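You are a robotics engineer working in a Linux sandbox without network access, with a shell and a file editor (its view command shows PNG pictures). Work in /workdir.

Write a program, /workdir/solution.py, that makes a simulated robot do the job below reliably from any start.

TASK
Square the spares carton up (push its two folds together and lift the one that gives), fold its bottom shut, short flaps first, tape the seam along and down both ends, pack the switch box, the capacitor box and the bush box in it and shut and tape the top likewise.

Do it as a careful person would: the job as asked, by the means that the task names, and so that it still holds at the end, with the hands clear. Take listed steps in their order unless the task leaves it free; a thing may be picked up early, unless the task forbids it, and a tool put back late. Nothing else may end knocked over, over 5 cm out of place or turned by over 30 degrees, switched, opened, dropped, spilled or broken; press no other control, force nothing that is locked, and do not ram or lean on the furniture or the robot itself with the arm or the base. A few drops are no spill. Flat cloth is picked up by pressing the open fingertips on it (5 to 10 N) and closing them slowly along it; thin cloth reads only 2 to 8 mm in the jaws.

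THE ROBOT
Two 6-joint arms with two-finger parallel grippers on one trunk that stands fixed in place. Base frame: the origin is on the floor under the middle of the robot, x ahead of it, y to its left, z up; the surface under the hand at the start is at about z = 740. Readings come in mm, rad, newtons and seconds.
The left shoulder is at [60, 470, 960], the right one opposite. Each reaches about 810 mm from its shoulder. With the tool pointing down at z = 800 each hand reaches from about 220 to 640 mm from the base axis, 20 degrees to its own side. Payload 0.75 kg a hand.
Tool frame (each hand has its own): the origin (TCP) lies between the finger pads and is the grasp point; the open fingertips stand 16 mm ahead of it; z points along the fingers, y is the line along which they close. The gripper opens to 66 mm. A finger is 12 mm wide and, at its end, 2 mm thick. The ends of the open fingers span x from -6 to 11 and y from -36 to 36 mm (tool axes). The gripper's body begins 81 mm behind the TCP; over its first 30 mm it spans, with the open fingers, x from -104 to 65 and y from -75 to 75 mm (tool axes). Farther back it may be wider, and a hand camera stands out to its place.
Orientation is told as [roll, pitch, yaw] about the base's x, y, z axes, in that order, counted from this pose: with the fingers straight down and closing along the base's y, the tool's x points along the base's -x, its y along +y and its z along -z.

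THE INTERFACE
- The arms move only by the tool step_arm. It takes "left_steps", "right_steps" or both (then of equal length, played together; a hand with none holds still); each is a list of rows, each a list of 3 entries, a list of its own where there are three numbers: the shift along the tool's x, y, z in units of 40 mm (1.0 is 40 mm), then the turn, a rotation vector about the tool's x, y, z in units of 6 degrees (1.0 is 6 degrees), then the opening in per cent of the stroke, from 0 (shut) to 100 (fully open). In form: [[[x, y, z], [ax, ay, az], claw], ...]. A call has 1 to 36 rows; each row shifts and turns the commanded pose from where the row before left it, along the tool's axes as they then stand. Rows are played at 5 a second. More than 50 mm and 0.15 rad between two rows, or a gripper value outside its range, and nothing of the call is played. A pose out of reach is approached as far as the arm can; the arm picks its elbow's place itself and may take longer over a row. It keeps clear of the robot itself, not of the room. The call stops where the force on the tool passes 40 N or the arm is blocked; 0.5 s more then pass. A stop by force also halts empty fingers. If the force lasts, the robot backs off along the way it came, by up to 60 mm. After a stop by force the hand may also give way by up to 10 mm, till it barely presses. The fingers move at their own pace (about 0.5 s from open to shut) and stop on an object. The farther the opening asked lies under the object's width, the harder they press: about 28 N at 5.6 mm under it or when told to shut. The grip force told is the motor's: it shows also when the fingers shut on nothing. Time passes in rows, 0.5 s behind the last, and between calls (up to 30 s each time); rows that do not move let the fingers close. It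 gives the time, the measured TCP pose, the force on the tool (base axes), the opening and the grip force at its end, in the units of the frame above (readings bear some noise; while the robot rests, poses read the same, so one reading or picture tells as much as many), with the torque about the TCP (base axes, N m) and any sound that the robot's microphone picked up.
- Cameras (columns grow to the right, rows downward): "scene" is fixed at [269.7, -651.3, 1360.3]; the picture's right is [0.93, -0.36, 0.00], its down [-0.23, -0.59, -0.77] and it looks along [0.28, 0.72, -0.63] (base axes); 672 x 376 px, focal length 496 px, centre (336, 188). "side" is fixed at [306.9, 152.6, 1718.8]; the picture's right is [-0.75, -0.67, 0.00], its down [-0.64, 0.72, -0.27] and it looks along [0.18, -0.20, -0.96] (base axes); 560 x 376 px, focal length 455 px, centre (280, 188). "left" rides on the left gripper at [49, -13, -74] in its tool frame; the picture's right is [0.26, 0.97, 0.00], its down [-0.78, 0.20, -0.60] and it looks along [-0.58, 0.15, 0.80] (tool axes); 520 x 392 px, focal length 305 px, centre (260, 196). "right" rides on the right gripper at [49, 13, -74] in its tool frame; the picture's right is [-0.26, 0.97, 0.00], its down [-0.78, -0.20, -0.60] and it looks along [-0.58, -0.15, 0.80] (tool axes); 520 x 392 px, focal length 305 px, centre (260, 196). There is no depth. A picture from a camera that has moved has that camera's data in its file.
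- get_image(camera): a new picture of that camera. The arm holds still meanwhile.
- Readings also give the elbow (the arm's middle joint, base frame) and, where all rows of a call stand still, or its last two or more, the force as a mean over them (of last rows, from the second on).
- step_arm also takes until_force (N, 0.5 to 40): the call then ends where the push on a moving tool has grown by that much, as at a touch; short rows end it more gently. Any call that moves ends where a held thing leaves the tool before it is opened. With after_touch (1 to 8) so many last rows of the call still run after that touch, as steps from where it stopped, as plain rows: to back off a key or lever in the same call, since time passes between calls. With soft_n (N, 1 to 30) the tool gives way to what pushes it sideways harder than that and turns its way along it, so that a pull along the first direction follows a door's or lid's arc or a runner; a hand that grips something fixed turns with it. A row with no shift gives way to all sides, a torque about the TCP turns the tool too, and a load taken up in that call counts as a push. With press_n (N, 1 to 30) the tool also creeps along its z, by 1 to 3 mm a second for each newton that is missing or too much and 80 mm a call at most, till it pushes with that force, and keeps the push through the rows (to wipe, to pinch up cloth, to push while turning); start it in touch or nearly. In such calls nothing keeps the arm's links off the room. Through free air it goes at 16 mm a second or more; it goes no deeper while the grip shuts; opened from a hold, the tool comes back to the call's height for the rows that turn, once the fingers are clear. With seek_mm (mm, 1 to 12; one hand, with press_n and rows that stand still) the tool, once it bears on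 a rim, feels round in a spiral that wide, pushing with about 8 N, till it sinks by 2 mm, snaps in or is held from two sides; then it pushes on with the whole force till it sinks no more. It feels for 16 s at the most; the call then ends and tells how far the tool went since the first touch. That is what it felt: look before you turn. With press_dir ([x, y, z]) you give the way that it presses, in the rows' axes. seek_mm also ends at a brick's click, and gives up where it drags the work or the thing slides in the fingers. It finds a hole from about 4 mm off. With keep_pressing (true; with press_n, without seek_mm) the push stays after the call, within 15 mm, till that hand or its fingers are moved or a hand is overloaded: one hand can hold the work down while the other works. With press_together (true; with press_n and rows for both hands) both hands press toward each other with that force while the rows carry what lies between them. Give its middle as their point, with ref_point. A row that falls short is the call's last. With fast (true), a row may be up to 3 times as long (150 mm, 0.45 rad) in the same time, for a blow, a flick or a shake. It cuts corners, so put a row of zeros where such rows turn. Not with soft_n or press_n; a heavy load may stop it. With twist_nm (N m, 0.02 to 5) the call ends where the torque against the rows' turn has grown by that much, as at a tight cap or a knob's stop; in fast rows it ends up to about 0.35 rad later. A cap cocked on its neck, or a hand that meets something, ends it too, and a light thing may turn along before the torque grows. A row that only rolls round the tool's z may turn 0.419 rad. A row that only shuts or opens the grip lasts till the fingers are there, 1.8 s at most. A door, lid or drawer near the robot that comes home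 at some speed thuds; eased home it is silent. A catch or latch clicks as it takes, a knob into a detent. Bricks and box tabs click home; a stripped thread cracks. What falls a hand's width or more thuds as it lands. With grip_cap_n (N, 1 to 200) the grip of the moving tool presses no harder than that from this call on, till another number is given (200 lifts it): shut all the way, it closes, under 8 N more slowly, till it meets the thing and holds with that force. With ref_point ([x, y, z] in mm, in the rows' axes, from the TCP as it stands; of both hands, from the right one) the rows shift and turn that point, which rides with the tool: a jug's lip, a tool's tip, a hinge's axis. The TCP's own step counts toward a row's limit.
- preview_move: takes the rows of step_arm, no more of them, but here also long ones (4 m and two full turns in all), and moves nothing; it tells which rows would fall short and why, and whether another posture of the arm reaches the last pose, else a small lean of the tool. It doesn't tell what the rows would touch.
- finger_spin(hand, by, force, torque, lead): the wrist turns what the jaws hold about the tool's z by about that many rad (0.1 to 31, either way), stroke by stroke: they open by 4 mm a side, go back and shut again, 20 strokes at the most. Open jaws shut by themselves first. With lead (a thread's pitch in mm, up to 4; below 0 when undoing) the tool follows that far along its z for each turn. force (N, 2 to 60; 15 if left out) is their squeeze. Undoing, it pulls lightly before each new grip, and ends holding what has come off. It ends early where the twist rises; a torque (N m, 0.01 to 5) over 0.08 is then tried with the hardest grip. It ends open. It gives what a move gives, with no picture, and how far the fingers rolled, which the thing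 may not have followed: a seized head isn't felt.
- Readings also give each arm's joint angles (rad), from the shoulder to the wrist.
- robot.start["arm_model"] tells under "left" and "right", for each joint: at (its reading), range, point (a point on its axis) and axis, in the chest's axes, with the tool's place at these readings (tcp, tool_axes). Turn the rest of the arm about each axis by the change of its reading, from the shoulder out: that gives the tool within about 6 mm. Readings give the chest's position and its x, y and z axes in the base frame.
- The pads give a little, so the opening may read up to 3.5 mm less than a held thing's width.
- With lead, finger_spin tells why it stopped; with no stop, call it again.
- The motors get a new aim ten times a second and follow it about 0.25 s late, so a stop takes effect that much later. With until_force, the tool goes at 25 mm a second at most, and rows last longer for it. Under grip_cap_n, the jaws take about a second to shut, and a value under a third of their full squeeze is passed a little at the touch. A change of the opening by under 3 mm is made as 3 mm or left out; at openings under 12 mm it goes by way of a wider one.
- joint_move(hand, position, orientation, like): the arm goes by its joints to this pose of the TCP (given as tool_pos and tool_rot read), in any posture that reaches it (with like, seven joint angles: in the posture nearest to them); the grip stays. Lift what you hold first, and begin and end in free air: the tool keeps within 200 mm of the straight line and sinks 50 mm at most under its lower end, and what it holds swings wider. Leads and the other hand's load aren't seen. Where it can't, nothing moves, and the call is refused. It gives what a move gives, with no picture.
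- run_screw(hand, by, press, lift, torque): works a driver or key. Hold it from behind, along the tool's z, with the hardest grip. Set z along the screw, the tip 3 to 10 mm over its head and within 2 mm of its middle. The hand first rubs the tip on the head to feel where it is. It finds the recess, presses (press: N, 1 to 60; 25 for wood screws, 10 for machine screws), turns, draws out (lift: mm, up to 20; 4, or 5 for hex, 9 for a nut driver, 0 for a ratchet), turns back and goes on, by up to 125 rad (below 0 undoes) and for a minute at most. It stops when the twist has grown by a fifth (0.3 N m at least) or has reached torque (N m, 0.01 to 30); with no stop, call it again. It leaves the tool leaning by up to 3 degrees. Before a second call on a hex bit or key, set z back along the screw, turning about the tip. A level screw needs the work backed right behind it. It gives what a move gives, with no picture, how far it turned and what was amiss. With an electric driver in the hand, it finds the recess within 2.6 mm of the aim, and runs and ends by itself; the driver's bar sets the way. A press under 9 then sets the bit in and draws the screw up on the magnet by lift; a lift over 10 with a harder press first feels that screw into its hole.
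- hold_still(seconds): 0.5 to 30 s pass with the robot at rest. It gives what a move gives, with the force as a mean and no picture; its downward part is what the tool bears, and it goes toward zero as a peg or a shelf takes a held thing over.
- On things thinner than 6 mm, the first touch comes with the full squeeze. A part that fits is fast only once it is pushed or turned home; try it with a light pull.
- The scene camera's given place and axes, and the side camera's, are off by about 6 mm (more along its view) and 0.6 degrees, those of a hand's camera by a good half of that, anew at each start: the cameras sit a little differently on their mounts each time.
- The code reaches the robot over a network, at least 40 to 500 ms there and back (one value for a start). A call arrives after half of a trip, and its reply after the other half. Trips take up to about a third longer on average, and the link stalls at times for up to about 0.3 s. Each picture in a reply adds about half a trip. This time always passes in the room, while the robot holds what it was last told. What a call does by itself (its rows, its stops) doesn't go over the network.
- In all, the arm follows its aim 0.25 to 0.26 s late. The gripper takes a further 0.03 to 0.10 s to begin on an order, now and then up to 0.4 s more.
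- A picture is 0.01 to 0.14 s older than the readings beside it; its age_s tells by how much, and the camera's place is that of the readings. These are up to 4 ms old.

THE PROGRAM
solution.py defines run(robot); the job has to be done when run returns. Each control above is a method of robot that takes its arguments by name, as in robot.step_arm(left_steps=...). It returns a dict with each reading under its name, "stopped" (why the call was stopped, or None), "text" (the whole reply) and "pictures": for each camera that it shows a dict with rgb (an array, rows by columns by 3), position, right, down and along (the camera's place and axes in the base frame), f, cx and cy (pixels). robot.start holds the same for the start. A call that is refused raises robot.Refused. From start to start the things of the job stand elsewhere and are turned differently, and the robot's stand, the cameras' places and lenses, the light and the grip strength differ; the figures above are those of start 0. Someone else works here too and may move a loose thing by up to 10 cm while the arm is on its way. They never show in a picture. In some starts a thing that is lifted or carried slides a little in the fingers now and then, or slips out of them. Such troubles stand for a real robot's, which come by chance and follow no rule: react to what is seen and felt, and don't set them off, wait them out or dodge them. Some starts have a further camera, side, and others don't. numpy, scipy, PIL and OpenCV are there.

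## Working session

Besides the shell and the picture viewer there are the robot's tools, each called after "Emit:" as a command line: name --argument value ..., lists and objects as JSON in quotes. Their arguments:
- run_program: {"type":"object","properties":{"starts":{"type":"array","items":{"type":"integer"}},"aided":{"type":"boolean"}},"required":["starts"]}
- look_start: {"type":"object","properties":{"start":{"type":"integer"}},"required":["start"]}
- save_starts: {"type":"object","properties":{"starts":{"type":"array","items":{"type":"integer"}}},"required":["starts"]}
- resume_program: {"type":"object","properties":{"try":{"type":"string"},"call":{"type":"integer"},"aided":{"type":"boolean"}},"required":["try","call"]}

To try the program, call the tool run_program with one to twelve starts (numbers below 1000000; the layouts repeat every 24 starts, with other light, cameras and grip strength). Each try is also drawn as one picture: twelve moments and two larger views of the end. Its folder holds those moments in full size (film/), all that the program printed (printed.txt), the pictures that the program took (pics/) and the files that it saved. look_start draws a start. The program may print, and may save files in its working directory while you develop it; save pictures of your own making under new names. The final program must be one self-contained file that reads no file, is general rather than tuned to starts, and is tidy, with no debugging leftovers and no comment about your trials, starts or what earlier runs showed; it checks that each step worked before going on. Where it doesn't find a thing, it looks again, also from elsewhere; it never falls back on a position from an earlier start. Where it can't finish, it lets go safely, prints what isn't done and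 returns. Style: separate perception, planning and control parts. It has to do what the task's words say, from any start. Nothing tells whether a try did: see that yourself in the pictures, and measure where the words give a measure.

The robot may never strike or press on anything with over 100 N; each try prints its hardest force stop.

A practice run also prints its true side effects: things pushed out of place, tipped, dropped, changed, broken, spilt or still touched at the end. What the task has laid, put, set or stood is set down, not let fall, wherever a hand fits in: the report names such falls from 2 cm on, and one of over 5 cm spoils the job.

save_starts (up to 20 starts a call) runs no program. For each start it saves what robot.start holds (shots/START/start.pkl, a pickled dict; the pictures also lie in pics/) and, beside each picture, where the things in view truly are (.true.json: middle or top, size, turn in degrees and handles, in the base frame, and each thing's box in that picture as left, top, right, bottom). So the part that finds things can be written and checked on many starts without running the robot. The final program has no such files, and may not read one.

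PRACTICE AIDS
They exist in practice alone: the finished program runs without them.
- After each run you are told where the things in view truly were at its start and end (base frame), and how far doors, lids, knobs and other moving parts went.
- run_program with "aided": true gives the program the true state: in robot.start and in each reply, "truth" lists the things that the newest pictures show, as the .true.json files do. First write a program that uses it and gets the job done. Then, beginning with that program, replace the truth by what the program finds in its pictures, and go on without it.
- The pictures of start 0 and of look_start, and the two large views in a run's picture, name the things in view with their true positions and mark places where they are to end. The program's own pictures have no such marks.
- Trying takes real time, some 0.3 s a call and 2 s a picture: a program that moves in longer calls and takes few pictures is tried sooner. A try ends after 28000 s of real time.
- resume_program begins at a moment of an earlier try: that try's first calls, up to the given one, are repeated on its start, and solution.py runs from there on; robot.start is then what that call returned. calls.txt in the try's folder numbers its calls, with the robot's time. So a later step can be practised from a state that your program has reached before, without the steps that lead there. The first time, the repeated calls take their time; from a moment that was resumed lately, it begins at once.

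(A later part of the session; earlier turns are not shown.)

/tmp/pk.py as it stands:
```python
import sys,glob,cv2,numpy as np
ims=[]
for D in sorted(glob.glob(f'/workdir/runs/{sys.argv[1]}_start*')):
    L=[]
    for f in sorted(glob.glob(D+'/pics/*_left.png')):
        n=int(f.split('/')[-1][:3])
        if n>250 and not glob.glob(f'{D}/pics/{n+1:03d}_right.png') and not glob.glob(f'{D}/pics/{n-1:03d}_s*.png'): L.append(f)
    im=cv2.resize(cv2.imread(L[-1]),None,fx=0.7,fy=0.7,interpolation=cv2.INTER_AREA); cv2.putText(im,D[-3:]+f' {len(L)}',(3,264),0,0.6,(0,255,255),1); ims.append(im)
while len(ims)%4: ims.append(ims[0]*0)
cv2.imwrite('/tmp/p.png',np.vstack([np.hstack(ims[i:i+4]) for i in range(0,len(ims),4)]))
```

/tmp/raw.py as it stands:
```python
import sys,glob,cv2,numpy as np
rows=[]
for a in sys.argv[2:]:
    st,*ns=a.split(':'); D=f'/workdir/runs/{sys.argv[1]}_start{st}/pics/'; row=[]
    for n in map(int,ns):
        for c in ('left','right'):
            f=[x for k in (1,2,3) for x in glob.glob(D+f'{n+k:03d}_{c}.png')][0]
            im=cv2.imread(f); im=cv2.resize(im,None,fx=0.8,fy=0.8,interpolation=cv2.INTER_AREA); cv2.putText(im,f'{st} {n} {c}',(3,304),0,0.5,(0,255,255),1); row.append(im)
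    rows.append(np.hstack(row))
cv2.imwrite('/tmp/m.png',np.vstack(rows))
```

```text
truly, at the start (base frame, mm): spares carton middle [439.0, 21.0, 742.0], turned -72.0 degrees; switch box middle [514.0, 303.0, 762.0], turned -65.0 degrees; spares carton inside top [399.0, 8.0, 818.0], turned -72.0 degrees; capacitor box middle [357.0, 240.0, 761.0], turned -72.0 degrees; bush box middle [435.0, 272.0, 759.0], turned -68.0 degrees; spares tray middle [435.0, 272.0, 746.0], turned -68.0 degrees; spares carton front bottom flap middle [357.0, -5.0, 742.0], turned to 0.0 degrees (shut 90.0, open 0.0); spares carton left bottom flap middle [350.0, 29.0, 748.0], turned to 0.0 degrees (shut 90.0, open 0.0); spares carton left top flap middle [507.0, 80.0, 748.0], turned to 0.0 degrees (shut 90.0, open 0.0); spares carton back bottom flap middle [403.0, -148.0, 751.0], turned to 0.0 degrees (shut 90.0, open 0.0); spares carton left wall middle [429.0, 54.0, 748.0], turned to 2.0 degrees (shut 90.0, open 0.0); spares carton right bottom flap middle [418.0, -180.0, 744.0], turned to -0.0 degrees (shut 90.0, open 0.0); spares carton front top flap middle [522.0, 47.0, 742.0], turned to 0.0 degrees (shut 90.0, open 0.0); spares carton back wall middle [485.0, -122.0, 751.0], turned to 178.0 degrees (shut 90.0, open 0.0); spares carton right wall middle [496.0, -155.0, 744.0], turned to 2.0 degrees (shut 90.0, open 0.0); spares carton back top flap middle [568.0, -95.0, 751.0], turned to 0.0 degrees (shut 90.0, open 0.0)
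truly, at the end (base frame, mm): spares carton middle [434.0, -43.0, 790.0], turned -34.0 degrees; red tape gun middle [463.0, -361.0, 771.0], turned 2.0 degrees; spares carton left top flap middle [330.0, -65.0, 834.0], turned to 90.0 degrees (shut 90.0, open 0.0); spares carton left wall middle [299.0, -44.0, 790.0], turned to 90.0 degrees (shut 90.0, open 0.0); spares carton right top flap middle [452.0, -148.0, 834.0], turned to 90.0 degrees (shut 90.0, open 0.0); spares carton right wall middle [483.0, -170.0, 790.0], turned to 90.0 degrees (shut 90.0, open 0.0); spares carton back top flap middle [369.0, -139.0, 838.0], turned to 90.1 degrees (shut 90.0, open 0.0); spares carton back wall middle [348.0, -170.0, 790.0], turned to 90.0 degrees (shut 90.0, open 0.0); spares carton front top flap middle [413.0, -75.0, 838.0], turned to 90.3 degrees (shut 90.0, open 0.0)
truly, parts that move: spares carton front bottom flap turns from 90 (shut) to 0 (open) degrees: 0 at the start, 0 to 90.3 on the way, 90 at the end; spares carton left bottom flap turns from 90 (shut) to 0 (open) degrees: 0 at the start, -0.7 to 134.2 on the way, 89.7 at the end; spares carton left top flap turns from 90 (shut) to 0 (open) degrees: 0 at the start, -97 to 133.3 on the way, 90 at the end; spares carton back bottom flap turns from 90 (shut) to 0 (open) degrees: 0 at the start, 0 to 90.3 on the way, 90 at the end; spares carton left wall turns from 90 (shut) to 0 (open) degrees: 2 at the start, 2 to 135 on the way, 90 at the end; spares carton right bottom flap turns from 90 (shut) to 0 (open) degrees: -0 at the start, -0.8 to 133.6 on the way, 89.7 at the end; spares carton front top flap turns from 90 (shut) to 0 (open) degrees: 0 at the start, -94.4 to 90.3 on the way, 90.3 at the end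; spares carton back wall turns from 90 (shut) to 0 (open) degrees: 178 at the start, 45 to 178 on the way, 90 at the end
draw the flat carton near
open the carton
square the carton
stand the carton up
fold the short flaps
fold the long flaps
turn the carton for taping
free the tape gun from the cloth
tape the seam
turn the carton to face the robot
lay the carton over
stand the carton up
spread the long flaps
spread the short flaps
pack the switch box
pack the capacitor box
pack the bush box
fold the short flaps
fold the long flaps
turn the carton for taping
tape the seam
done

start 7206: the program ran to its end; ended at 907 s after 432 calls; force stops 0; side effects: none; picture: runs/093_start7206/film.png
truly, at the start (base frame, mm): spares carton middle [471.0, 52.0, 742.0], turned -89.0 degrees; switch box middle [567.0, 272.0, 762.0], turned -79.0 degrees; spares carton inside top [429.0, 51.0, 818.0], turned -89.0 degrees; capacitor box middle [398.0, 249.0, 761.0], turned -86.0 degrees; bush box middle [483.0, 260.0, 759.0], turned -82.0 degrees; spares carton back bottom flap middle [387.0, -99.0, 751.0], turned to 0.0 degrees (shut 90.0, open 0.0); spares tray middle [483.0, 260.0, 746.0], turned -82.0 degrees; spares carton right bottom flap middle [391.0, -134.0, 744.0], turned to -0.0 degrees (shut 90.0, open 0.0); spares carton back wall middle [473.0, -98.0, 751.0], turned to 178.0 degrees (shut 90.0, open 0.0); spares carton front bottom flap middle [384.0, 51.0, 742.0], turned to 0.0 degrees (shut 90.0, open 0.0); spares carton right wall middle [473.0, -133.0, 744.0], turned to 2.0 degrees (shut 90.0, open 0.0); spares carton left bottom flap middle [388.0, 86.0, 748.0], turned to 0.0 degrees (shut 90.0, open 0.0); spares carton left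 wall middle [470.0, 87.0, 748.0], turned to 2.0 degrees (shut 90.0, open 0.0); spares carton back top flap middle [559.0, -97.0, 751.0], turned to 0.0 degrees (shut 90.0, open 0.0); spares carton right top flap middle [556.0, -132.0, 744.0], turned to -0.0 degrees (shut 90.0, open 0.0); red tape gun middle [436.0, -309.0, 769.0], turned 13.0 degrees
truly, at the end (base frame, mm): spares carton middle [430.0, -47.0, 790.0], turned -36.0 degrees; spares carton right top flap middle [445.0, -153.0, 834.0], turned to 90.0 degrees (shut 90.0, open 0.0); spares carton right wall middle [476.0, -175.0, 790.0], turned to 89.9 degrees (shut 90.0, open 0.0); spares carton back top flap middle [362.0, -141.0, 838.0], turned to 90.0 degrees (shut 90.0, open 0.0); red tape gun middle [427.0, -311.0, 769.0], turned 11.0 degrees; spares carton left top flap middle [325.0, -67.0, 834.0], turned to 90.0 degrees (shut 90.0, open 0.0); spares carton left wall middle [294.0, -44.0, 790.0], turned to 89.9 degrees (shut 90.0, open 0.0); spares carton front top flap middle [407.0, -78.0, 838.0], turned to 90.3 degrees (shut 90.0, open 0.0); spares carton back wall middle [340.0, -172.0, 790.0], turned to 90.1 degrees (shut 90.0, open 0.0)
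truly, parts that move: spares carton back bottom flap turns from 90 (shut) to 0 (open) degrees: 0 at the start, 0 to 90.3 on the way, 90 at the end; spares carton right bottom flap turns from 90 (shut) to 0 (open) degrees: -0 at the start, -0.9 to 133.5 on the way, 89.7 at the end; spares carton back wall turns from 90 (shut) to 0 (open) degrees: 178 at the start, 45 to 178 on the way, 90.1 at the end; spares carton front bottom flap turns from 90 (shut) to 0 (open) degrees: 0 at the start, 0 to 90.3 on the way, 90 at the end; spares carton right wall turns from 90 (shut) to 0 (open) degrees: 2 at the start, 2 to 135 on the way, 89.9 at the end; spares carton left bottom flap turns from 90 (shut) to 0 (open) degrees: 0 at the start, -1.5 to 134.4 on the way, 89.7 at the end; spares carton left wall turns from 90 (shut) to 0 (open) degrees: 2 at the start, 2 to 135 on the way, 89.9 at the end; spares carton back top flap turns from 90 (shut) to 0 (open) degrees: 0 at the start, -95.1 to 90.3 on the way, 90 at the end
draw the flat carton near
open the carton
square the carton
stand the carton up
fold the short flaps
fold the long flaps
turn the carton for taping
tape the seam
  cut short: the tape gun was moved
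tape the seam
turn the carton to face the robot
lay the carton over
stand the carton up
spread the long flaps
spread the short flaps
pack the switch box
pack the capacitor box
pack the bush box
fold the short flaps
fold the long flaps
turn the carton for taping
tape the seam
done

start 7207: the program ran to its end; ended at 927 s after 418 calls; force stops 0; side effects: none; picture: runs/093_start7207/film.png
truly, at the start (base frame, mm): spares carton middle [437.0, 4.0, 742.0], turned -108.0 degrees; switch box middle [544.0, 264.0, 762.0], turned -98.0 degrees; spares carton inside top [396.0, 16.0, 818.0], turned -108.0 degrees; capacitor box middle [377.0, 298.0, 761.0], turned -105.0 degrees; bush box middle [460.0, 281.0, 759.0], turned -102.0 degrees; spares carton back bottom flap middle [308.0, -113.0, 751.0], turned to 0.0 degrees (shut 90.0, open 0.0); spares carton front bottom flap middle [354.0, 30.0, 742.0], turned to 0.0 degrees (shut 90.0, open 0.0); spares carton back wall middle [391.0, -139.0, 751.0], turned to 178.0 degrees (shut 90.0, open 0.0); spares carton left bottom flap middle [369.0, 62.0, 748.0], turned to 0.0 degrees (shut 90.0, open 0.0); spares carton left wall middle [447.0, 37.0, 748.0], turned to 2.0 degrees (shut 90.0, open 0.0); spares carton back top flap middle [473.0, -166.0, 751.0], turned to 0.0 degrees (shut 90.0, open 0.0); spares carton front top flap middle [519.0, -23.0, 742.0], turned to 0.0 degrees (shut 90.0, open 0.0); spares tray middle [460.0, 281.0, 746.0], turned -102.0 degrees; spares carton left top flap middle [526.0, 12.0, 748.0], turned to 0.0 degrees (shut 90.0, open 0.0); red tape gun middle [445.0, -343.0, 769.0], turned 3.0 degrees
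truly, at the end (base frame, mm): spares carton middle [439.0, -46.0, 790.0], turned -35.0 degrees; red tape gun middle [432.0, -341.0, 769.0], turned 4.0 degrees; spares carton left top flap middle [335.0, -66.0, 834.0], turned to 90.0 degrees (shut 90.0, open 0.0); spares carton left wall middle [303.0, -45.0, 790.0], turned to 89.9 degrees (shut 90.0, open 0.0); spares carton right top flap middle [455.0, -151.0, 834.0], turned to 90.0 degrees (shut 90.0, open 0.0); spares carton right wall middle [487.0, -173.0, 790.0], turned to 89.9 degrees (shut 90.0, open 0.0); spares carton back top flap middle [373.0, -140.0, 838.0], turned to 90.0 degrees (shut 90.0, open 0.0); spares carton back wall middle [351.0, -172.0, 790.0], turned to 90.1 degrees (shut 90.0, open 0.0); spares carton front top flap middle [417.0, -77.0, 838.0], turned to 90.3 degrees (shut 90.0, open 0.0)
truly, parts that move: spares carton back bottom flap turns from 90 (shut) to 0 (open) degrees: 0 at the start, 0 to 90.3 on the way, 90 at the end; spares carton front bottom flap turns from 90 (shut) to 0 (open) degrees: 0 at the start, 0 to 90.3 on the way, 90 at the end; spares carton back wall turns from 90 (shut) to 0 (open) degrees: 178 at the start, 45 to 178 on the way, 90.1 at the end; spares carton left bottom flap turns from 90 (shut) to 0 (open) degrees: 0 at the start, -0.1 to 134.2 on the way, 89.7 at the end; spares carton left wall turns from 90 (shut) to 0 (open) degrees: 2 at the start, 2 to 135 on the way, 89.9 at the end; spares carton back top flap turns from 90 (shut) to 0 (open) degrees: 0 at the start, -96.1 to 90.3 on the way, 90 at the end; spares carton front top flap turns from 90 (shut) to 0 (open) degrees: 0 at the start, -95.2 to 90.3 on the way, 90.3 at the end; spares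 carton left top flap turns from 90 (shut) to 0 (open) degrees: 0 at the start, -95.7 to 133.4 on the way, 90 at the end
draw the flat carton near
open the carton
square the carton
stand the carton up
fold the short flaps
fold the long flaps
turn the carton for taping
tape the seam
turn the carton to face the robot
lay the carton over
stand the carton up
spread the long flaps
spread the short flaps
pack the switch box
pack the capacitor box
pack the bush box
fold the short flaps
fold the long flaps
turn the carton for taping
tape the seam
done

start 7210: the program ran to its end; ended at 951 s after 432 calls; force stops 0; side effects: none; picture: runs/093_start7210/film.png
truly, at the start (base frame, mm): spares carton middle [412.0, 8.0, 742.0], turned -77.0 degrees; switch box middle [519.0, 239.0, 762.0], turned -101.0 degrees; spares carton inside top [371.0, -2.0, 818.0], turned -77.0 degrees; capacitor box middle [354.0, 282.0, 761.0], turned -108.0 degrees; bush box middle [437.0, 261.0, 759.0], turned -105.0 degrees; spares carton left bottom flap middle [324.0, 23.0, 748.0], turned to 0.0 degrees (shut 90.0, open 0.0); spares carton front bottom flap middle [328.0, -12.0, 742.0], turned to 0.0 degrees (shut 90.0, open 0.0); spares carton left wall middle [404.0, 42.0, 748.0], turned to 2.0 degrees (shut 90.0, open 0.0); spares tray middle [437.0, 261.0, 746.0], turned -105.0 degrees; spares carton back bottom flap middle [361.0, -158.0, 751.0], turned to 0.0 degrees (shut 90.0, open 0.0); spares carton back wall middle [445.0, -139.0, 751.0], turned to 178.0 degrees (shut 90.0, open 0.0); spares carton left top flap middle [484.0, 60.0, 748.0], turned to 0.0 degrees (shut 90.0, open 0.0); spares carton front top flap middle [496.0, 27.0, 742.0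], turned to 0.0 degrees (shut 90.0, open 0.0); spares carton back top flap middle [529.0, -119.0, 751.0], turned to 0.0 degrees (shut 90.0, open 0.0); red tape gun middle [437.0, -330.0, 769.0], turned -11.0 degrees
truly, at the end (base frame, mm): spares carton middle [439.0, -48.0, 790.0], turned -34.0 degrees; red tape gun middle [433.0, -330.0, 769.0], turned -10.0 degrees; spares carton left top flap middle [335.0, -70.0, 834.0], turned to 90.0 degrees (shut 90.0, open 0.0); spares carton left wall middle [303.0, -49.0, 790.0], turned to 89.9 degrees (shut 90.0, open 0.0); spares carton right top flap middle [456.0, -154.0, 834.0], turned to 90.0 degrees (shut 90.0, open 0.0); spares carton right wall middle [487.0, -175.0, 790.0], turned to 89.9 degrees (shut 90.0, open 0.0); spares carton back top flap middle [373.0, -144.0, 838.0], turned to 90.1 degrees (shut 90.0, open 0.0); spares carton front top flap middle [417.0, -80.0, 838.0], turned to 90.3 degrees (shut 90.0, open 0.0); spares carton back wall middle [352.0, -175.0, 790.0], turned to 90.1 degrees (shut 90.0, open 0.0); spares tray middle [437.0, 260.0, 746.0], turned -105.0 degrees
truly, parts that move: spares carton left bottom flap turns from 90 (shut) to 0 (open) degrees: 0 at the start, 0 to 134.6 on the way, 89.7 at the end; spares carton front bottom flap turns from 90 (shut) to 0 (open) degrees: 0 at the start, -0.2 to 90.3 on the way, 90 at the end; spares carton left wall turns from 90 (shut) to 0 (open) degrees: 2 at the start, 2 to 135 on the way, 89.9 at the end; spares carton back bottom flap turns from 90 (shut) to 0 (open) degrees: 0 at the start, -0.3 to 90.3 on the way, 90 at the end; spares carton back wall turns from 90 (shut) to 0 (open) degrees: 178 at the start, 45 to 178 on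 the way, 90.1 at the end; spares carton left top flap turns from 90 (shut) to 0 (open) degrees: 0 at the start, -97.8 to 133.5 on the way, 90 at the end; spares carton front top flap turns from 90 (shut) to 0 (open) degrees: 0 at the start, -91.5 to 90.3 on the way, 90.3 at the end; spares carton back top flap turns from 90 (shut) to 0 (open) degrees: 0 at the start, -96.2 to 90.3 on the way, 90.1 at the end
draw the flat carton near
open the carton
square the carton
stand the carton up
fold the short flaps
fold the long flaps
turn the carton for taping
tape the seam
  cut short: the handle is not square in the jaws
tape the seam
turn the carton to face the robot
lay the carton over
stand the carton up
spread the long flaps
spread the short flaps
pack the switch box
pack the capacitor box
pack the bush box
fold the short flaps
fold the long flaps
turn the carton for taping
tape the seam
done

start 7216: the program ran to its end; ended at 1102 s after 462 calls; force stops 0; side effects: none; picture: runs/093_start7216/film.png
truly, at the start (base frame, mm): switch box middle [520.0, 256.0, 762.0], turned -84.0 degrees; spares carton inside top [454.0, 5.0, 818.0], turned -96.0 degrees; capacitor box middle [350.0, 247.0, 761.0], turned -91.0 degrees; bush box middle [435.0, 252.0, 759.0], turned -87.0 degrees; spares tray middle [435.0, 252.0, 746.0], turned -87.0 degrees; spares carton back bottom flap middle [393.0, -139.0, 751.0], turned to 0.0 degrees (shut 90.0, open 0.0); spares carton right bottom flap middle [393.0, -174.0, 744.0], turned to -0.0 degrees (shut 90.0, open 0.0); spares carton front bottom flap middle [410.0, 10.0, 742.0], turned to 0.0 degrees (shut 90.0, open 0.0); spares carton left bottom flap middle [417.0, 44.0, 748.0], turned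 to 0.0 degrees (shut 90.0, open 0.0); spares carton left wall middle [499.0, 35.0, 748.0], turned to 2.0 degrees (shut 90.0, open 0.0); spares carton back wall middle [479.0, -149.0, 751.0], turned to 178.0 degrees (shut 90.0, open 0.0); spares carton right wall middle [475.0, -184.0, 744.0], turned to 2.0 degrees (shut 90.0, open 0.0); spares carton left top flap middle [581.0, 26.0, 748.0], turned to 0.0 degrees (shut 90.0, open 0.0); leaflet middle [768.0, 73.0, 873.0], turned -87.0 degrees; spares carton back top flap middle [565.0, -158.0, 751.0], turned to 0.0 degrees (shut 90.0, open 0.0); spares carton front top flap middle [581.0, -9.0, 742.0], turned to 0.0 degrees (shut 90.0, open 0.0)
truly, at the end (base frame, mm): spares carton middle [435.0, -45.0, 790.0], turned -34.0 degrees; red tape gun middle [455.0, -338.0, 769.0], turned -2.0 degrees; spares carton left top flap middle [331.0, -67.0, 834.0], turned to 90.0 degrees (shut 90.0, open 0.0); spares carton left wall middle [299.0, -46.0, 790.0], turned to 89.9 degrees (shut 90.0, open 0.0); spares carton right top flap middle [453.0, -150.0, 834.0], turned to 90.0 degrees (shut 90.0, open 0.0); spares carton right wall middle [484.0, -171.0, 790.0], turned to 89.9 degrees (shut 90.0, open 0.0); spares carton back top flap middle [370.0, -141.0, 838.0], turned to 90.1 degrees (shut 90.0, open 0.0); spares carton back wall middle [349.0, -172.0, 790.0], turned to 90.1 degrees (shut 90.0, open 0.0); spares carton front top flap middle [413.0, -77.0, 838.0], turned to 90.3 degrees (shut 90.0, open 0.0); spares tray middle [435.0, 252.0, 746.0], turned -87.0 degrees
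truly, parts that move: spares carton back bottom flap turns from 90 (shut) to 0 (open) degrees: 0 at the start, 0 to 90.3 on the way, 90 at the end; spares carton right bottom flap turns from 90 (shut) to 0 (open) degrees: -0 at the start, -1.4 to 134.1 on the way, 89.7 at the end; spares carton front bottom flap turns from 90 (shut) to 0 (open) degrees: 0 at the start, 0 to 90.3 on the way, 90 at the end; spares carton left bottom flap turns from 90 (shut) to 0 (open) degrees: 0 at the start, -0.4 to 134.7 on the way, 89.7 at the end; spares carton left wall turns from 90 (shut) to 0 (open) degrees: 2 at the start, 2 to 135 on the way, 89.9 at the end; spares carton back wall turns from 90 (shut) to 0 (open) degrees: 178 at the start, 45 to 178 on the way, 90.1 at the end; spares carton right wall turns from 90 (shut) to 0 (open) degrees: 2 at the start, 2 to 135 on the way, 89.9 at the end; spares carton left top flap turns from 90 (shut) to 0 (open) degrees: 0 at the start, -96.1 to 133.5 on the way, 90 at the end
draw the flat carton near
open the carton
square the carton
stand the carton up
fold the short flaps
fold the long flaps
turn the carton for taping
free the tape gun from the cloth
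tape the seam
turn the carton to face the robot
lay the carton over
stand the carton up
spread the long flaps
spread the short flaps
pack the switch box
  cut short: stopped in row 5 (left hand): the held thing left the tool; the commanded pose is now the measured one
pack the switch box
  cut short: the switch box was moved
pack the switch box
pack the capacitor box
pack the bush box
fold the short flaps
fold the long flaps
turn the carton for taping
tape the seam
done

start 7221: the program ran to its end; ended at 924 s after 436 calls; force stops 0; side effects: none; picture: runs/093_start7221/film.png
truly, at the start (base frame, mm): spares carton middle [452.0, 30.0, 742.0], turned -90.0 degrees; switch box middle [537.0, 285.0, 762.0], turned -87.0 degrees; spares carton inside top [410.0, 30.0, 818.0], turned -90.0 degrees; capacitor box middle [367.0, 285.0, 761.0], turned -93.0 degrees; bush box middle [452.0, 285.0, 759.0], turned -90.0 degrees; spares tray middle [452.0, 285.0, 746.0], turned -90.0 degrees; spares carton back bottom flap middle [366.0, -120.0, 751.0], turned to 0.0 degrees (shut 90.0, open 0.0); spares carton front bottom flap middle [366.0, 30.0, 742.0], turned to 0.0 degrees (shut 90.0, open 0.0); spares carton left bottom flap middle [370.0, 65.0, 748.0], turned to 0.0 degrees (shut 90.0, open 0.0); spares carton back wall middle [452.0, -120.0, 751.0], turned to 178.0 degrees (shut 90.0, open 0.0); spares carton left wall middle [452.0, 65.0, 748.0], turned to 2.0 degrees (shut 90.0, open 0.0); spares carton left top flap middle [535.0, 65.0, 748.0], turned to 0.0 degrees (shut 90.0, open 0.0); spares carton back top flap middle [539.0, -120.0, 751.0], turned to 0.0 degrees (shut 90.0, open 0.0); spares carton front top flap middle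 [539.0, 30.0, 742.0], turned to 0.0 degrees (shut 90.0, open 0.0)
truly, at the end (base frame, mm): spares carton middle [430.0, -42.0, 790.0], turned -34.0 degrees; red tape gun middle [459.0, -373.0, 771.0], turned 1.0 degrees; spares carton left top flap middle [326.0, -64.0, 834.0], turned to 90.0 degrees (shut 90.0, open 0.0); spares carton left wall middle [294.0, -43.0, 790.0], turned to 90.0 degrees (shut 90.0, open 0.0); spares carton right top flap middle [448.0, -147.0, 834.0], turned to 90.0 degrees (shut 90.0, open 0.0); spares carton right wall middle [479.0, -169.0, 790.0], turned to 90.0 degrees (shut 90.0, open 0.0); spares carton back top flap middle [365.0, -138.0, 838.0], turned to 90.0 degrees (shut 90.0, open 0.0); spares carton back wall middle [343.0, -169.0, 790.0], turned to 90.0 degrees (shut 90.0, open 0.0); spares carton front top flap middle [409.0, -74.0, 838.0], turned to 90.3 degrees (shut 90.0, open 0.0); leaflet middle [742.0, -45.0, 873.0], turned -90.0 degrees; blue work shorts middle [820.0, -491.0, 744.0], its own corners (two of the hem, then the upper outer ends) [[585.0, -313.0, 742.0], [579.0, -326.0, 748.0], [1058.0, -432.0, 751.0], [1061.0, -430.0, 744.0]], the middle of its top edge [1062.0, -629.0, 743.0], 51% lying open
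truly, parts that move: spares carton back bottom flap turns from 90 (shut) to 0 (open) degrees: 0 at the start, 0 to 90.3 on the way, 90 at the end; spares carton front bottom flap turns from 90 (shut) to 0 (open) degrees: 0 at the start, 0 to 90.3 on the way, 90 at the end; spares carton left bottom flap turns from 90 (shut) to 0 (open) degrees: 0 at the start, -0.4 to 134.6 on the way, 89.7 at the end; spares carton back wall turns from 90 (shut) to 0 (open) degrees: 178 at the start, 45 to 178 on the way, 90 at the end; spares carton left wall turns from 90 (shut) to 0 (open) degrees: 2 at the start, 2 to 135 on the way, 90 at the end; spares carton left top flap turns from 90 (shut) to 0 (open) degrees: 0 at the start, -97.1 to 133.3 on the way, 90 at the end; spares carton back top flap turns from 90 (shut) to 0 (open) degrees: 0 at the start, -101.2 to 90.3 on the way, 90 at the end; spares carton front top flap turns from 90 (shut) to 0 (open) degrees: 0 at the start, -96.1 to 90.3 on the way, 90.3 at the end
draw the flat carton near
open the carton
square the carton
stand the carton up
fold the short flaps
fold the long flaps
turn the carton for taping
free the tape gun from the cloth
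tape the seam
turn the carton to face the robot
lay the carton over
stand the carton up
spread the long flaps
spread the short flaps
pack the switch box
pack the capacitor box
pack the bush box
fold the short flaps
fold the long flaps
turn the carton for taping
tape the seam
done

start 7222: the program ran to its end; ended at 912 s after 437 calls; force stops 0; side effects: none; picture: runs/093_start7222/film.png
truly, at the start (base frame, mm): spares carton middle [452.0, 30.0, 742.0], turned -90.0 degrees; switch box middle [537.0, 285.0, 762.0], turned -87.0 degrees; spares carton inside top [410.0, 30.0, 818.0], turned -90.0 degrees; capacitor box middle [367.0, 285.0, 761.0], turned -93.0 degrees; bush box middle [452.0, 285.0, 759.0], turned -90.0 degrees; spares carton back bottom flap middle [366.0, -120.0, 751.0], turned to 0.0 degrees (shut 90.0, open 0.0); spares carton front bottom flap middle [366.0, 30.0, 742.0], turned to 0.0 degrees (shut 90.0, open 0.0); spares carton back wall middle [452.0, -120.0, 751.0], turned to 178.0 degrees (shut 90.0, open 0.0); spares carton left bottom flap middle [370.0, 65.0, 748.0], turned to 0.0 degrees (shut 90.0, open 0.0); spares tray middle [452.0, 285.0, 746.0], turned -90.0 degrees; spares carton left wall middle [452.0, 65.0, 748.0], turned to 2.0 degrees (shut 90.0, open 0.0); spares carton back top flap middle [539.0, -120.0, 751.0], turned to 0.0 degrees (shut 90.0, open 0.0); spares carton front top flap middle [539.0, 30.0, 742.0], turned to 0.0 degrees (shut 90.0, open 0.0); spares carton left top flap middle [535.0, 65.0, 748.0], turned to 0.0 degrees (shut 90.0, open 0.0); red tape gun middle [472.0, -375.0, 769.0], turned 0.0 degrees; leaflet middle [742.0, -45.0, 873.0], turned -90.0 degrees
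truly, at the end (base frame, mm): spares carton middle [430.0, -40.0, 790.0], turned -34.0 degrees; red tape gun middle [460.0, -374.0, 771.0], turned 1.0 degrees; spares carton left top flap middle [326.0, -63.0, 834.0], turned to 90.0 degrees (shut 90.0, open 0.0); spares carton left wall middle [294.0, -42.0, 790.0], turned to 90.0 degrees (shut 90.0, open 0.0); spares carton right top flap middle [449.0, -145.0, 834.0], turned to 90.0 degrees (shut 90.0, open 0.0); spares carton right wall middle [480.0, -166.0, 790.0], turned to 90.0 degrees (shut 90.0, open 0.0); spares carton back top flap middle [366.0, -136.0, 838.0], turned to 89.9 degrees (shut 90.0, open 0.0); spares carton back wall middle [345.0, -168.0, 790.0], turned to 90.0 degrees (shut 90.0, open 0.0); spares carton front top flap middle [409.0, -72.0, 838.0], turned to 90.3 degrees (shut 90.0, open 0.0); leaflet middle [742.0, -45.0, 873.0], turned -90.0 degrees
truly, parts that move: spares carton back bottom flap turns from 90 (shut) to 0 (open) degrees: 0 at the start, 0 to 90.3 on the way, 90 at the end; spares carton front bottom flap turns from 90 (shut) to 0 (open) degrees: 0 at the start, 0 to 90.3 on the way, 90 at the end; spares carton back wall turns from 90 (shut) to 0 (open) degrees: 178 at the start, 45 to 178 on the way, 90 at the end; spares carton left bottom flap turns from 90 (shut) to 0 (open) degrees: 0 at the start, -0.1 to 133.8 on the way, 89.7 at the end; spares carton left wall turns from 90 (shut) to 0 (open) degrees: 2 at the start, 2 to 135 on the way, 90 at the end; spares carton back top flap turns from 90 (shut) to 0 (open) degrees: 0 at the start, -99.1 to 90.3 on the way, 89.9 at the end; spares carton front top flap turns from 90 (shut) to 0 (open) degrees: 0 at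 the start, -93.4 to 90.3 on the way, 90.3 at the end; spares carton left top flap turns from 90 (shut) to 0 (open) degrees: 0 at the start, -96.1 to 133.3 on the way, 90 at the end
draw the flat carton near
open the carton
square the carton
stand the carton up
fold the short flaps
fold the long flaps
turn the carton for taping
free the tape gun from the cloth
tape the seam
turn the carton to face the robot
lay the carton over
stand the carton up
spread the long flaps
spread the short flaps
pack the switch box
pack the capacitor box
pack the bush box
fold the short flaps
fold the long flaps
turn the carton for taping
tape the seam
done
```

```bash
cd /workdir
python3 tools/tapes.py 093 7200 7202 7203 7204 7206 7207 7210 7216 7221 7222; python3 /tmp/pk.py 093
```

```text
(no output)
```

View /tmp/m.png

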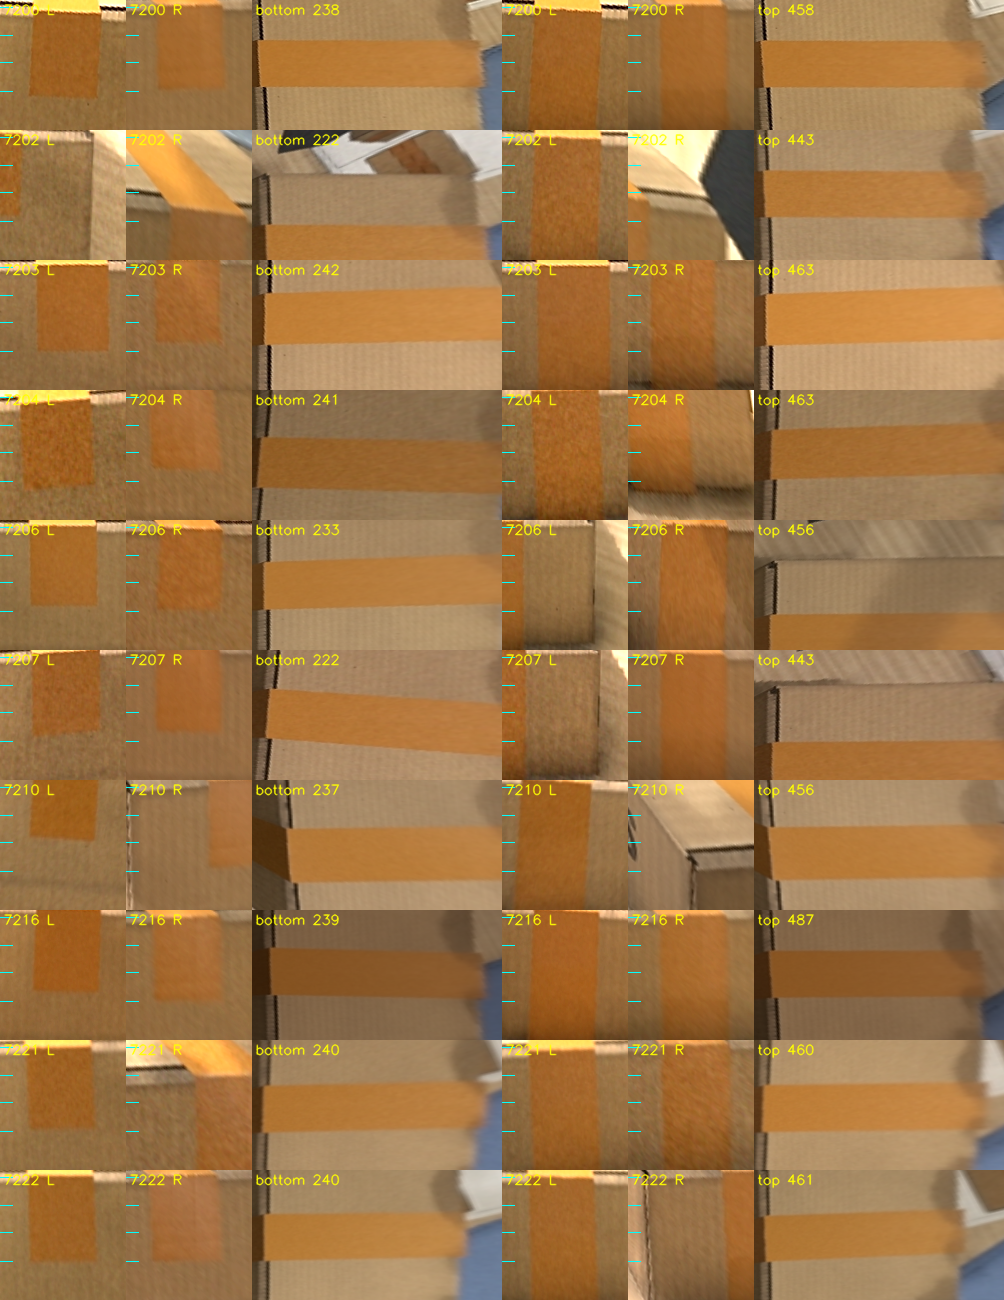

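View /tmp/p.png

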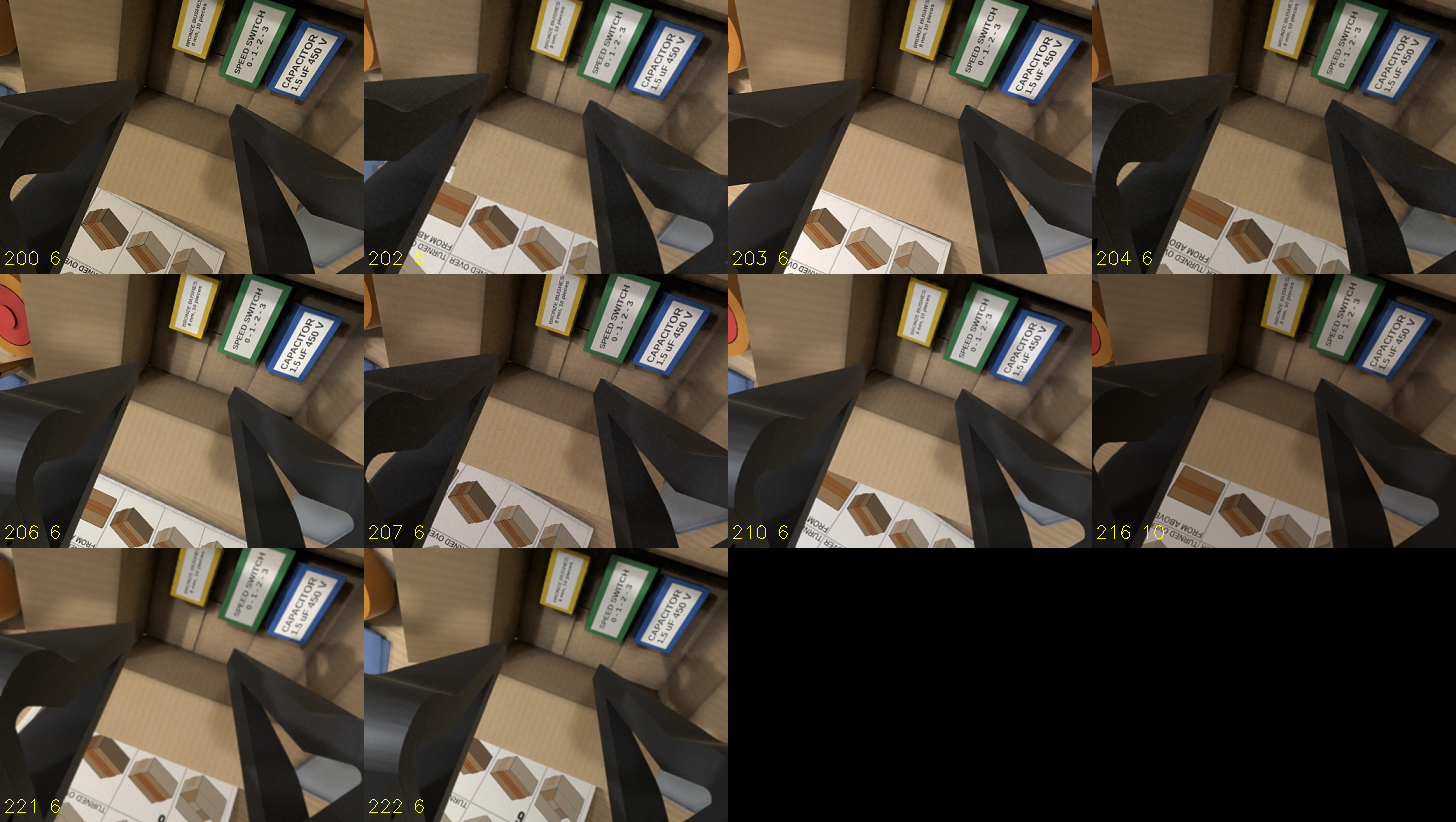

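```bash
cd /workdir && python3 /tmp/raw.py 093 7202:222:443 7206:233:456 7207:222:443 && cp /tmp/m.png /tmp/m1.png && python3 /tmp/raw.py 093 7210:237:456 7221:240:460 7222:240:461 && cp /tmp/m.png /tmp/m2.png; cmp final.py solution.py && echo same; grep -l "cut short" runs/09[0-3]_*/printed.txt | while read f; do echo $f; grep "cut short" $f | cut -c1-90; done
```

```text
same
runs/090_start316/printed.txt
  cut short: stopped in row 1 (right hand): the held thing left the tool; the commanded po
runs/091_start420/printed.txt
  cut short: stopped in row 5 (right hand): the held thing left the tool; the commanded po
  cut short: the tape gun was moved
runs/092_start513/printed.txt
  cut short: a finger has landed on a box
  cut short: the capacitor box was moved
  cut short: the capacitor box was moved
  cut short: a finger has landed on a box
  cut short: the bush box was moved
runs/092_start523/printed.txt
  cut short: stopped in row 5 (right hand): the held thing left the tool; the commanded po
  cut short: the tape gun was moved
runs/093_start7206/printed.txt
  cut short: the tape gun was moved
runs/093_start7210/printed.txt
  cut short: the handle is not square in the jaws
runs/093_start7216/printed.txt
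  cut short: stopped in row 5 (left hand): the held thing left the tool; the commanded pos
  cut short: the switch box was moved
```

View /tmp/m1.png

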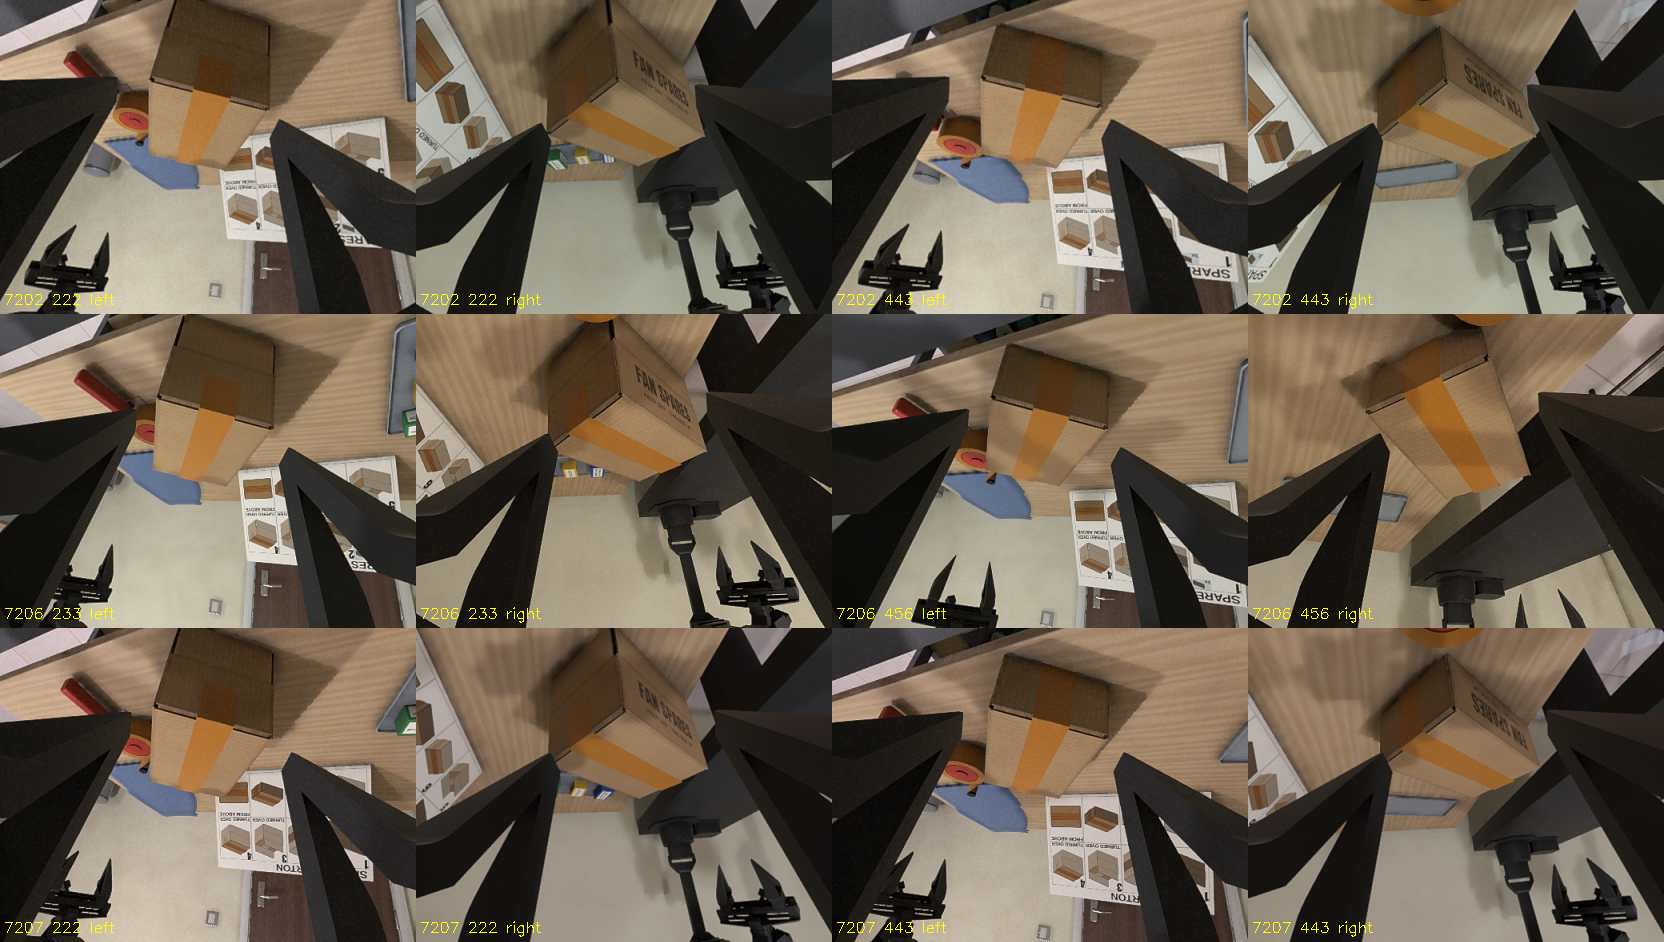

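View /tmp/m2.png

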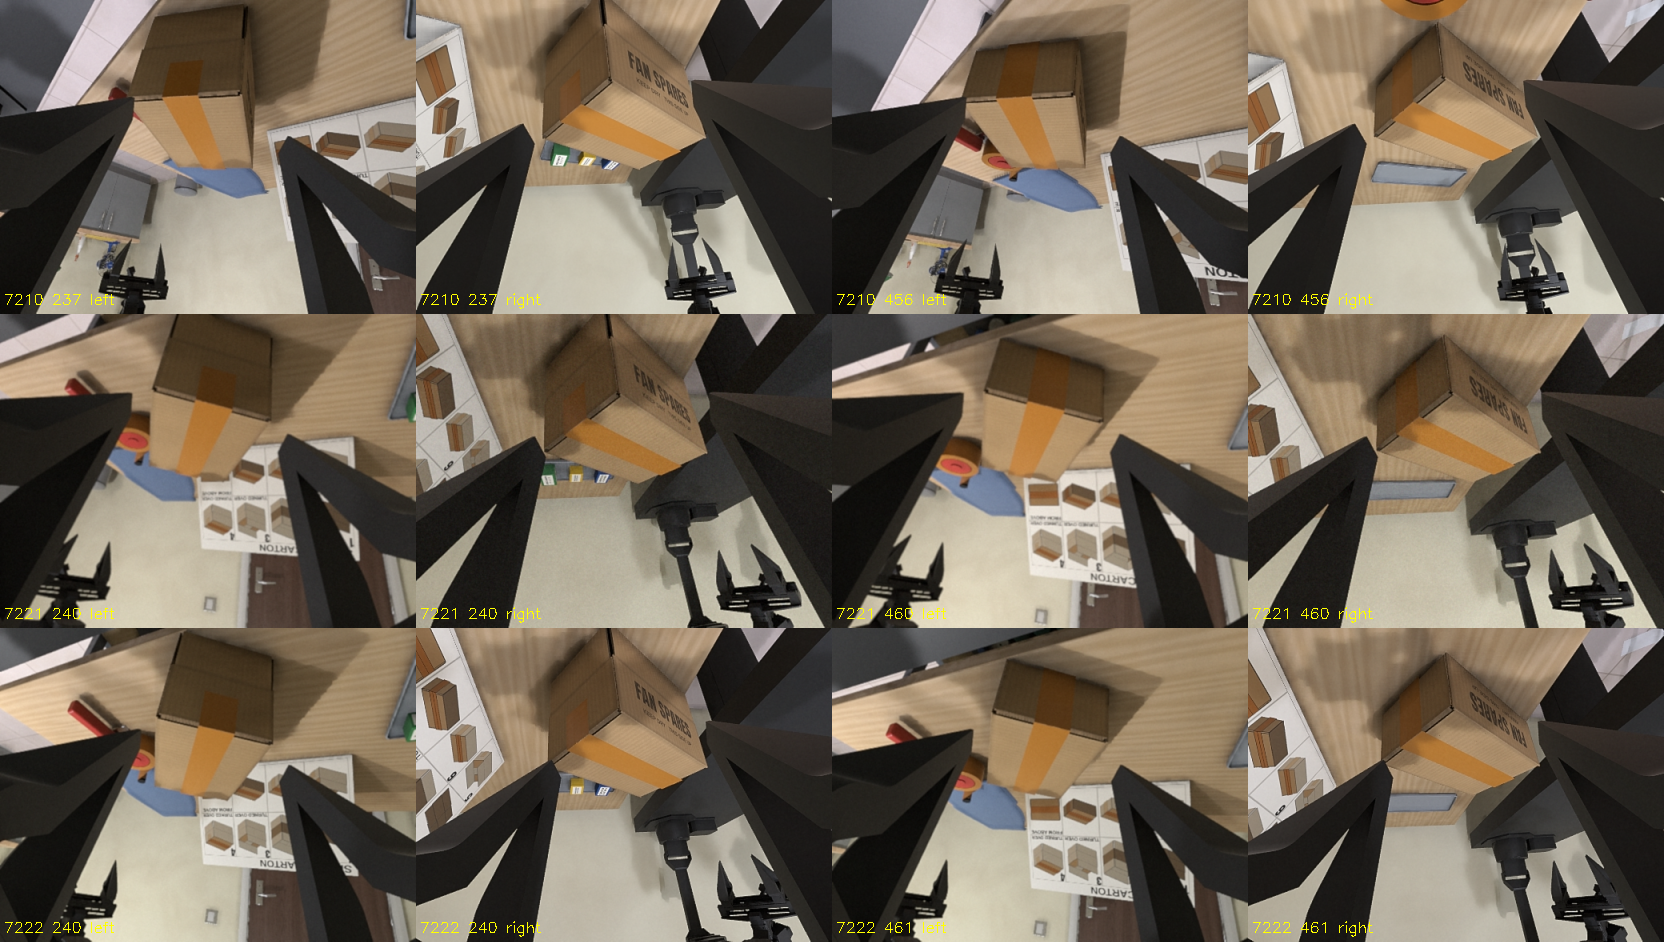

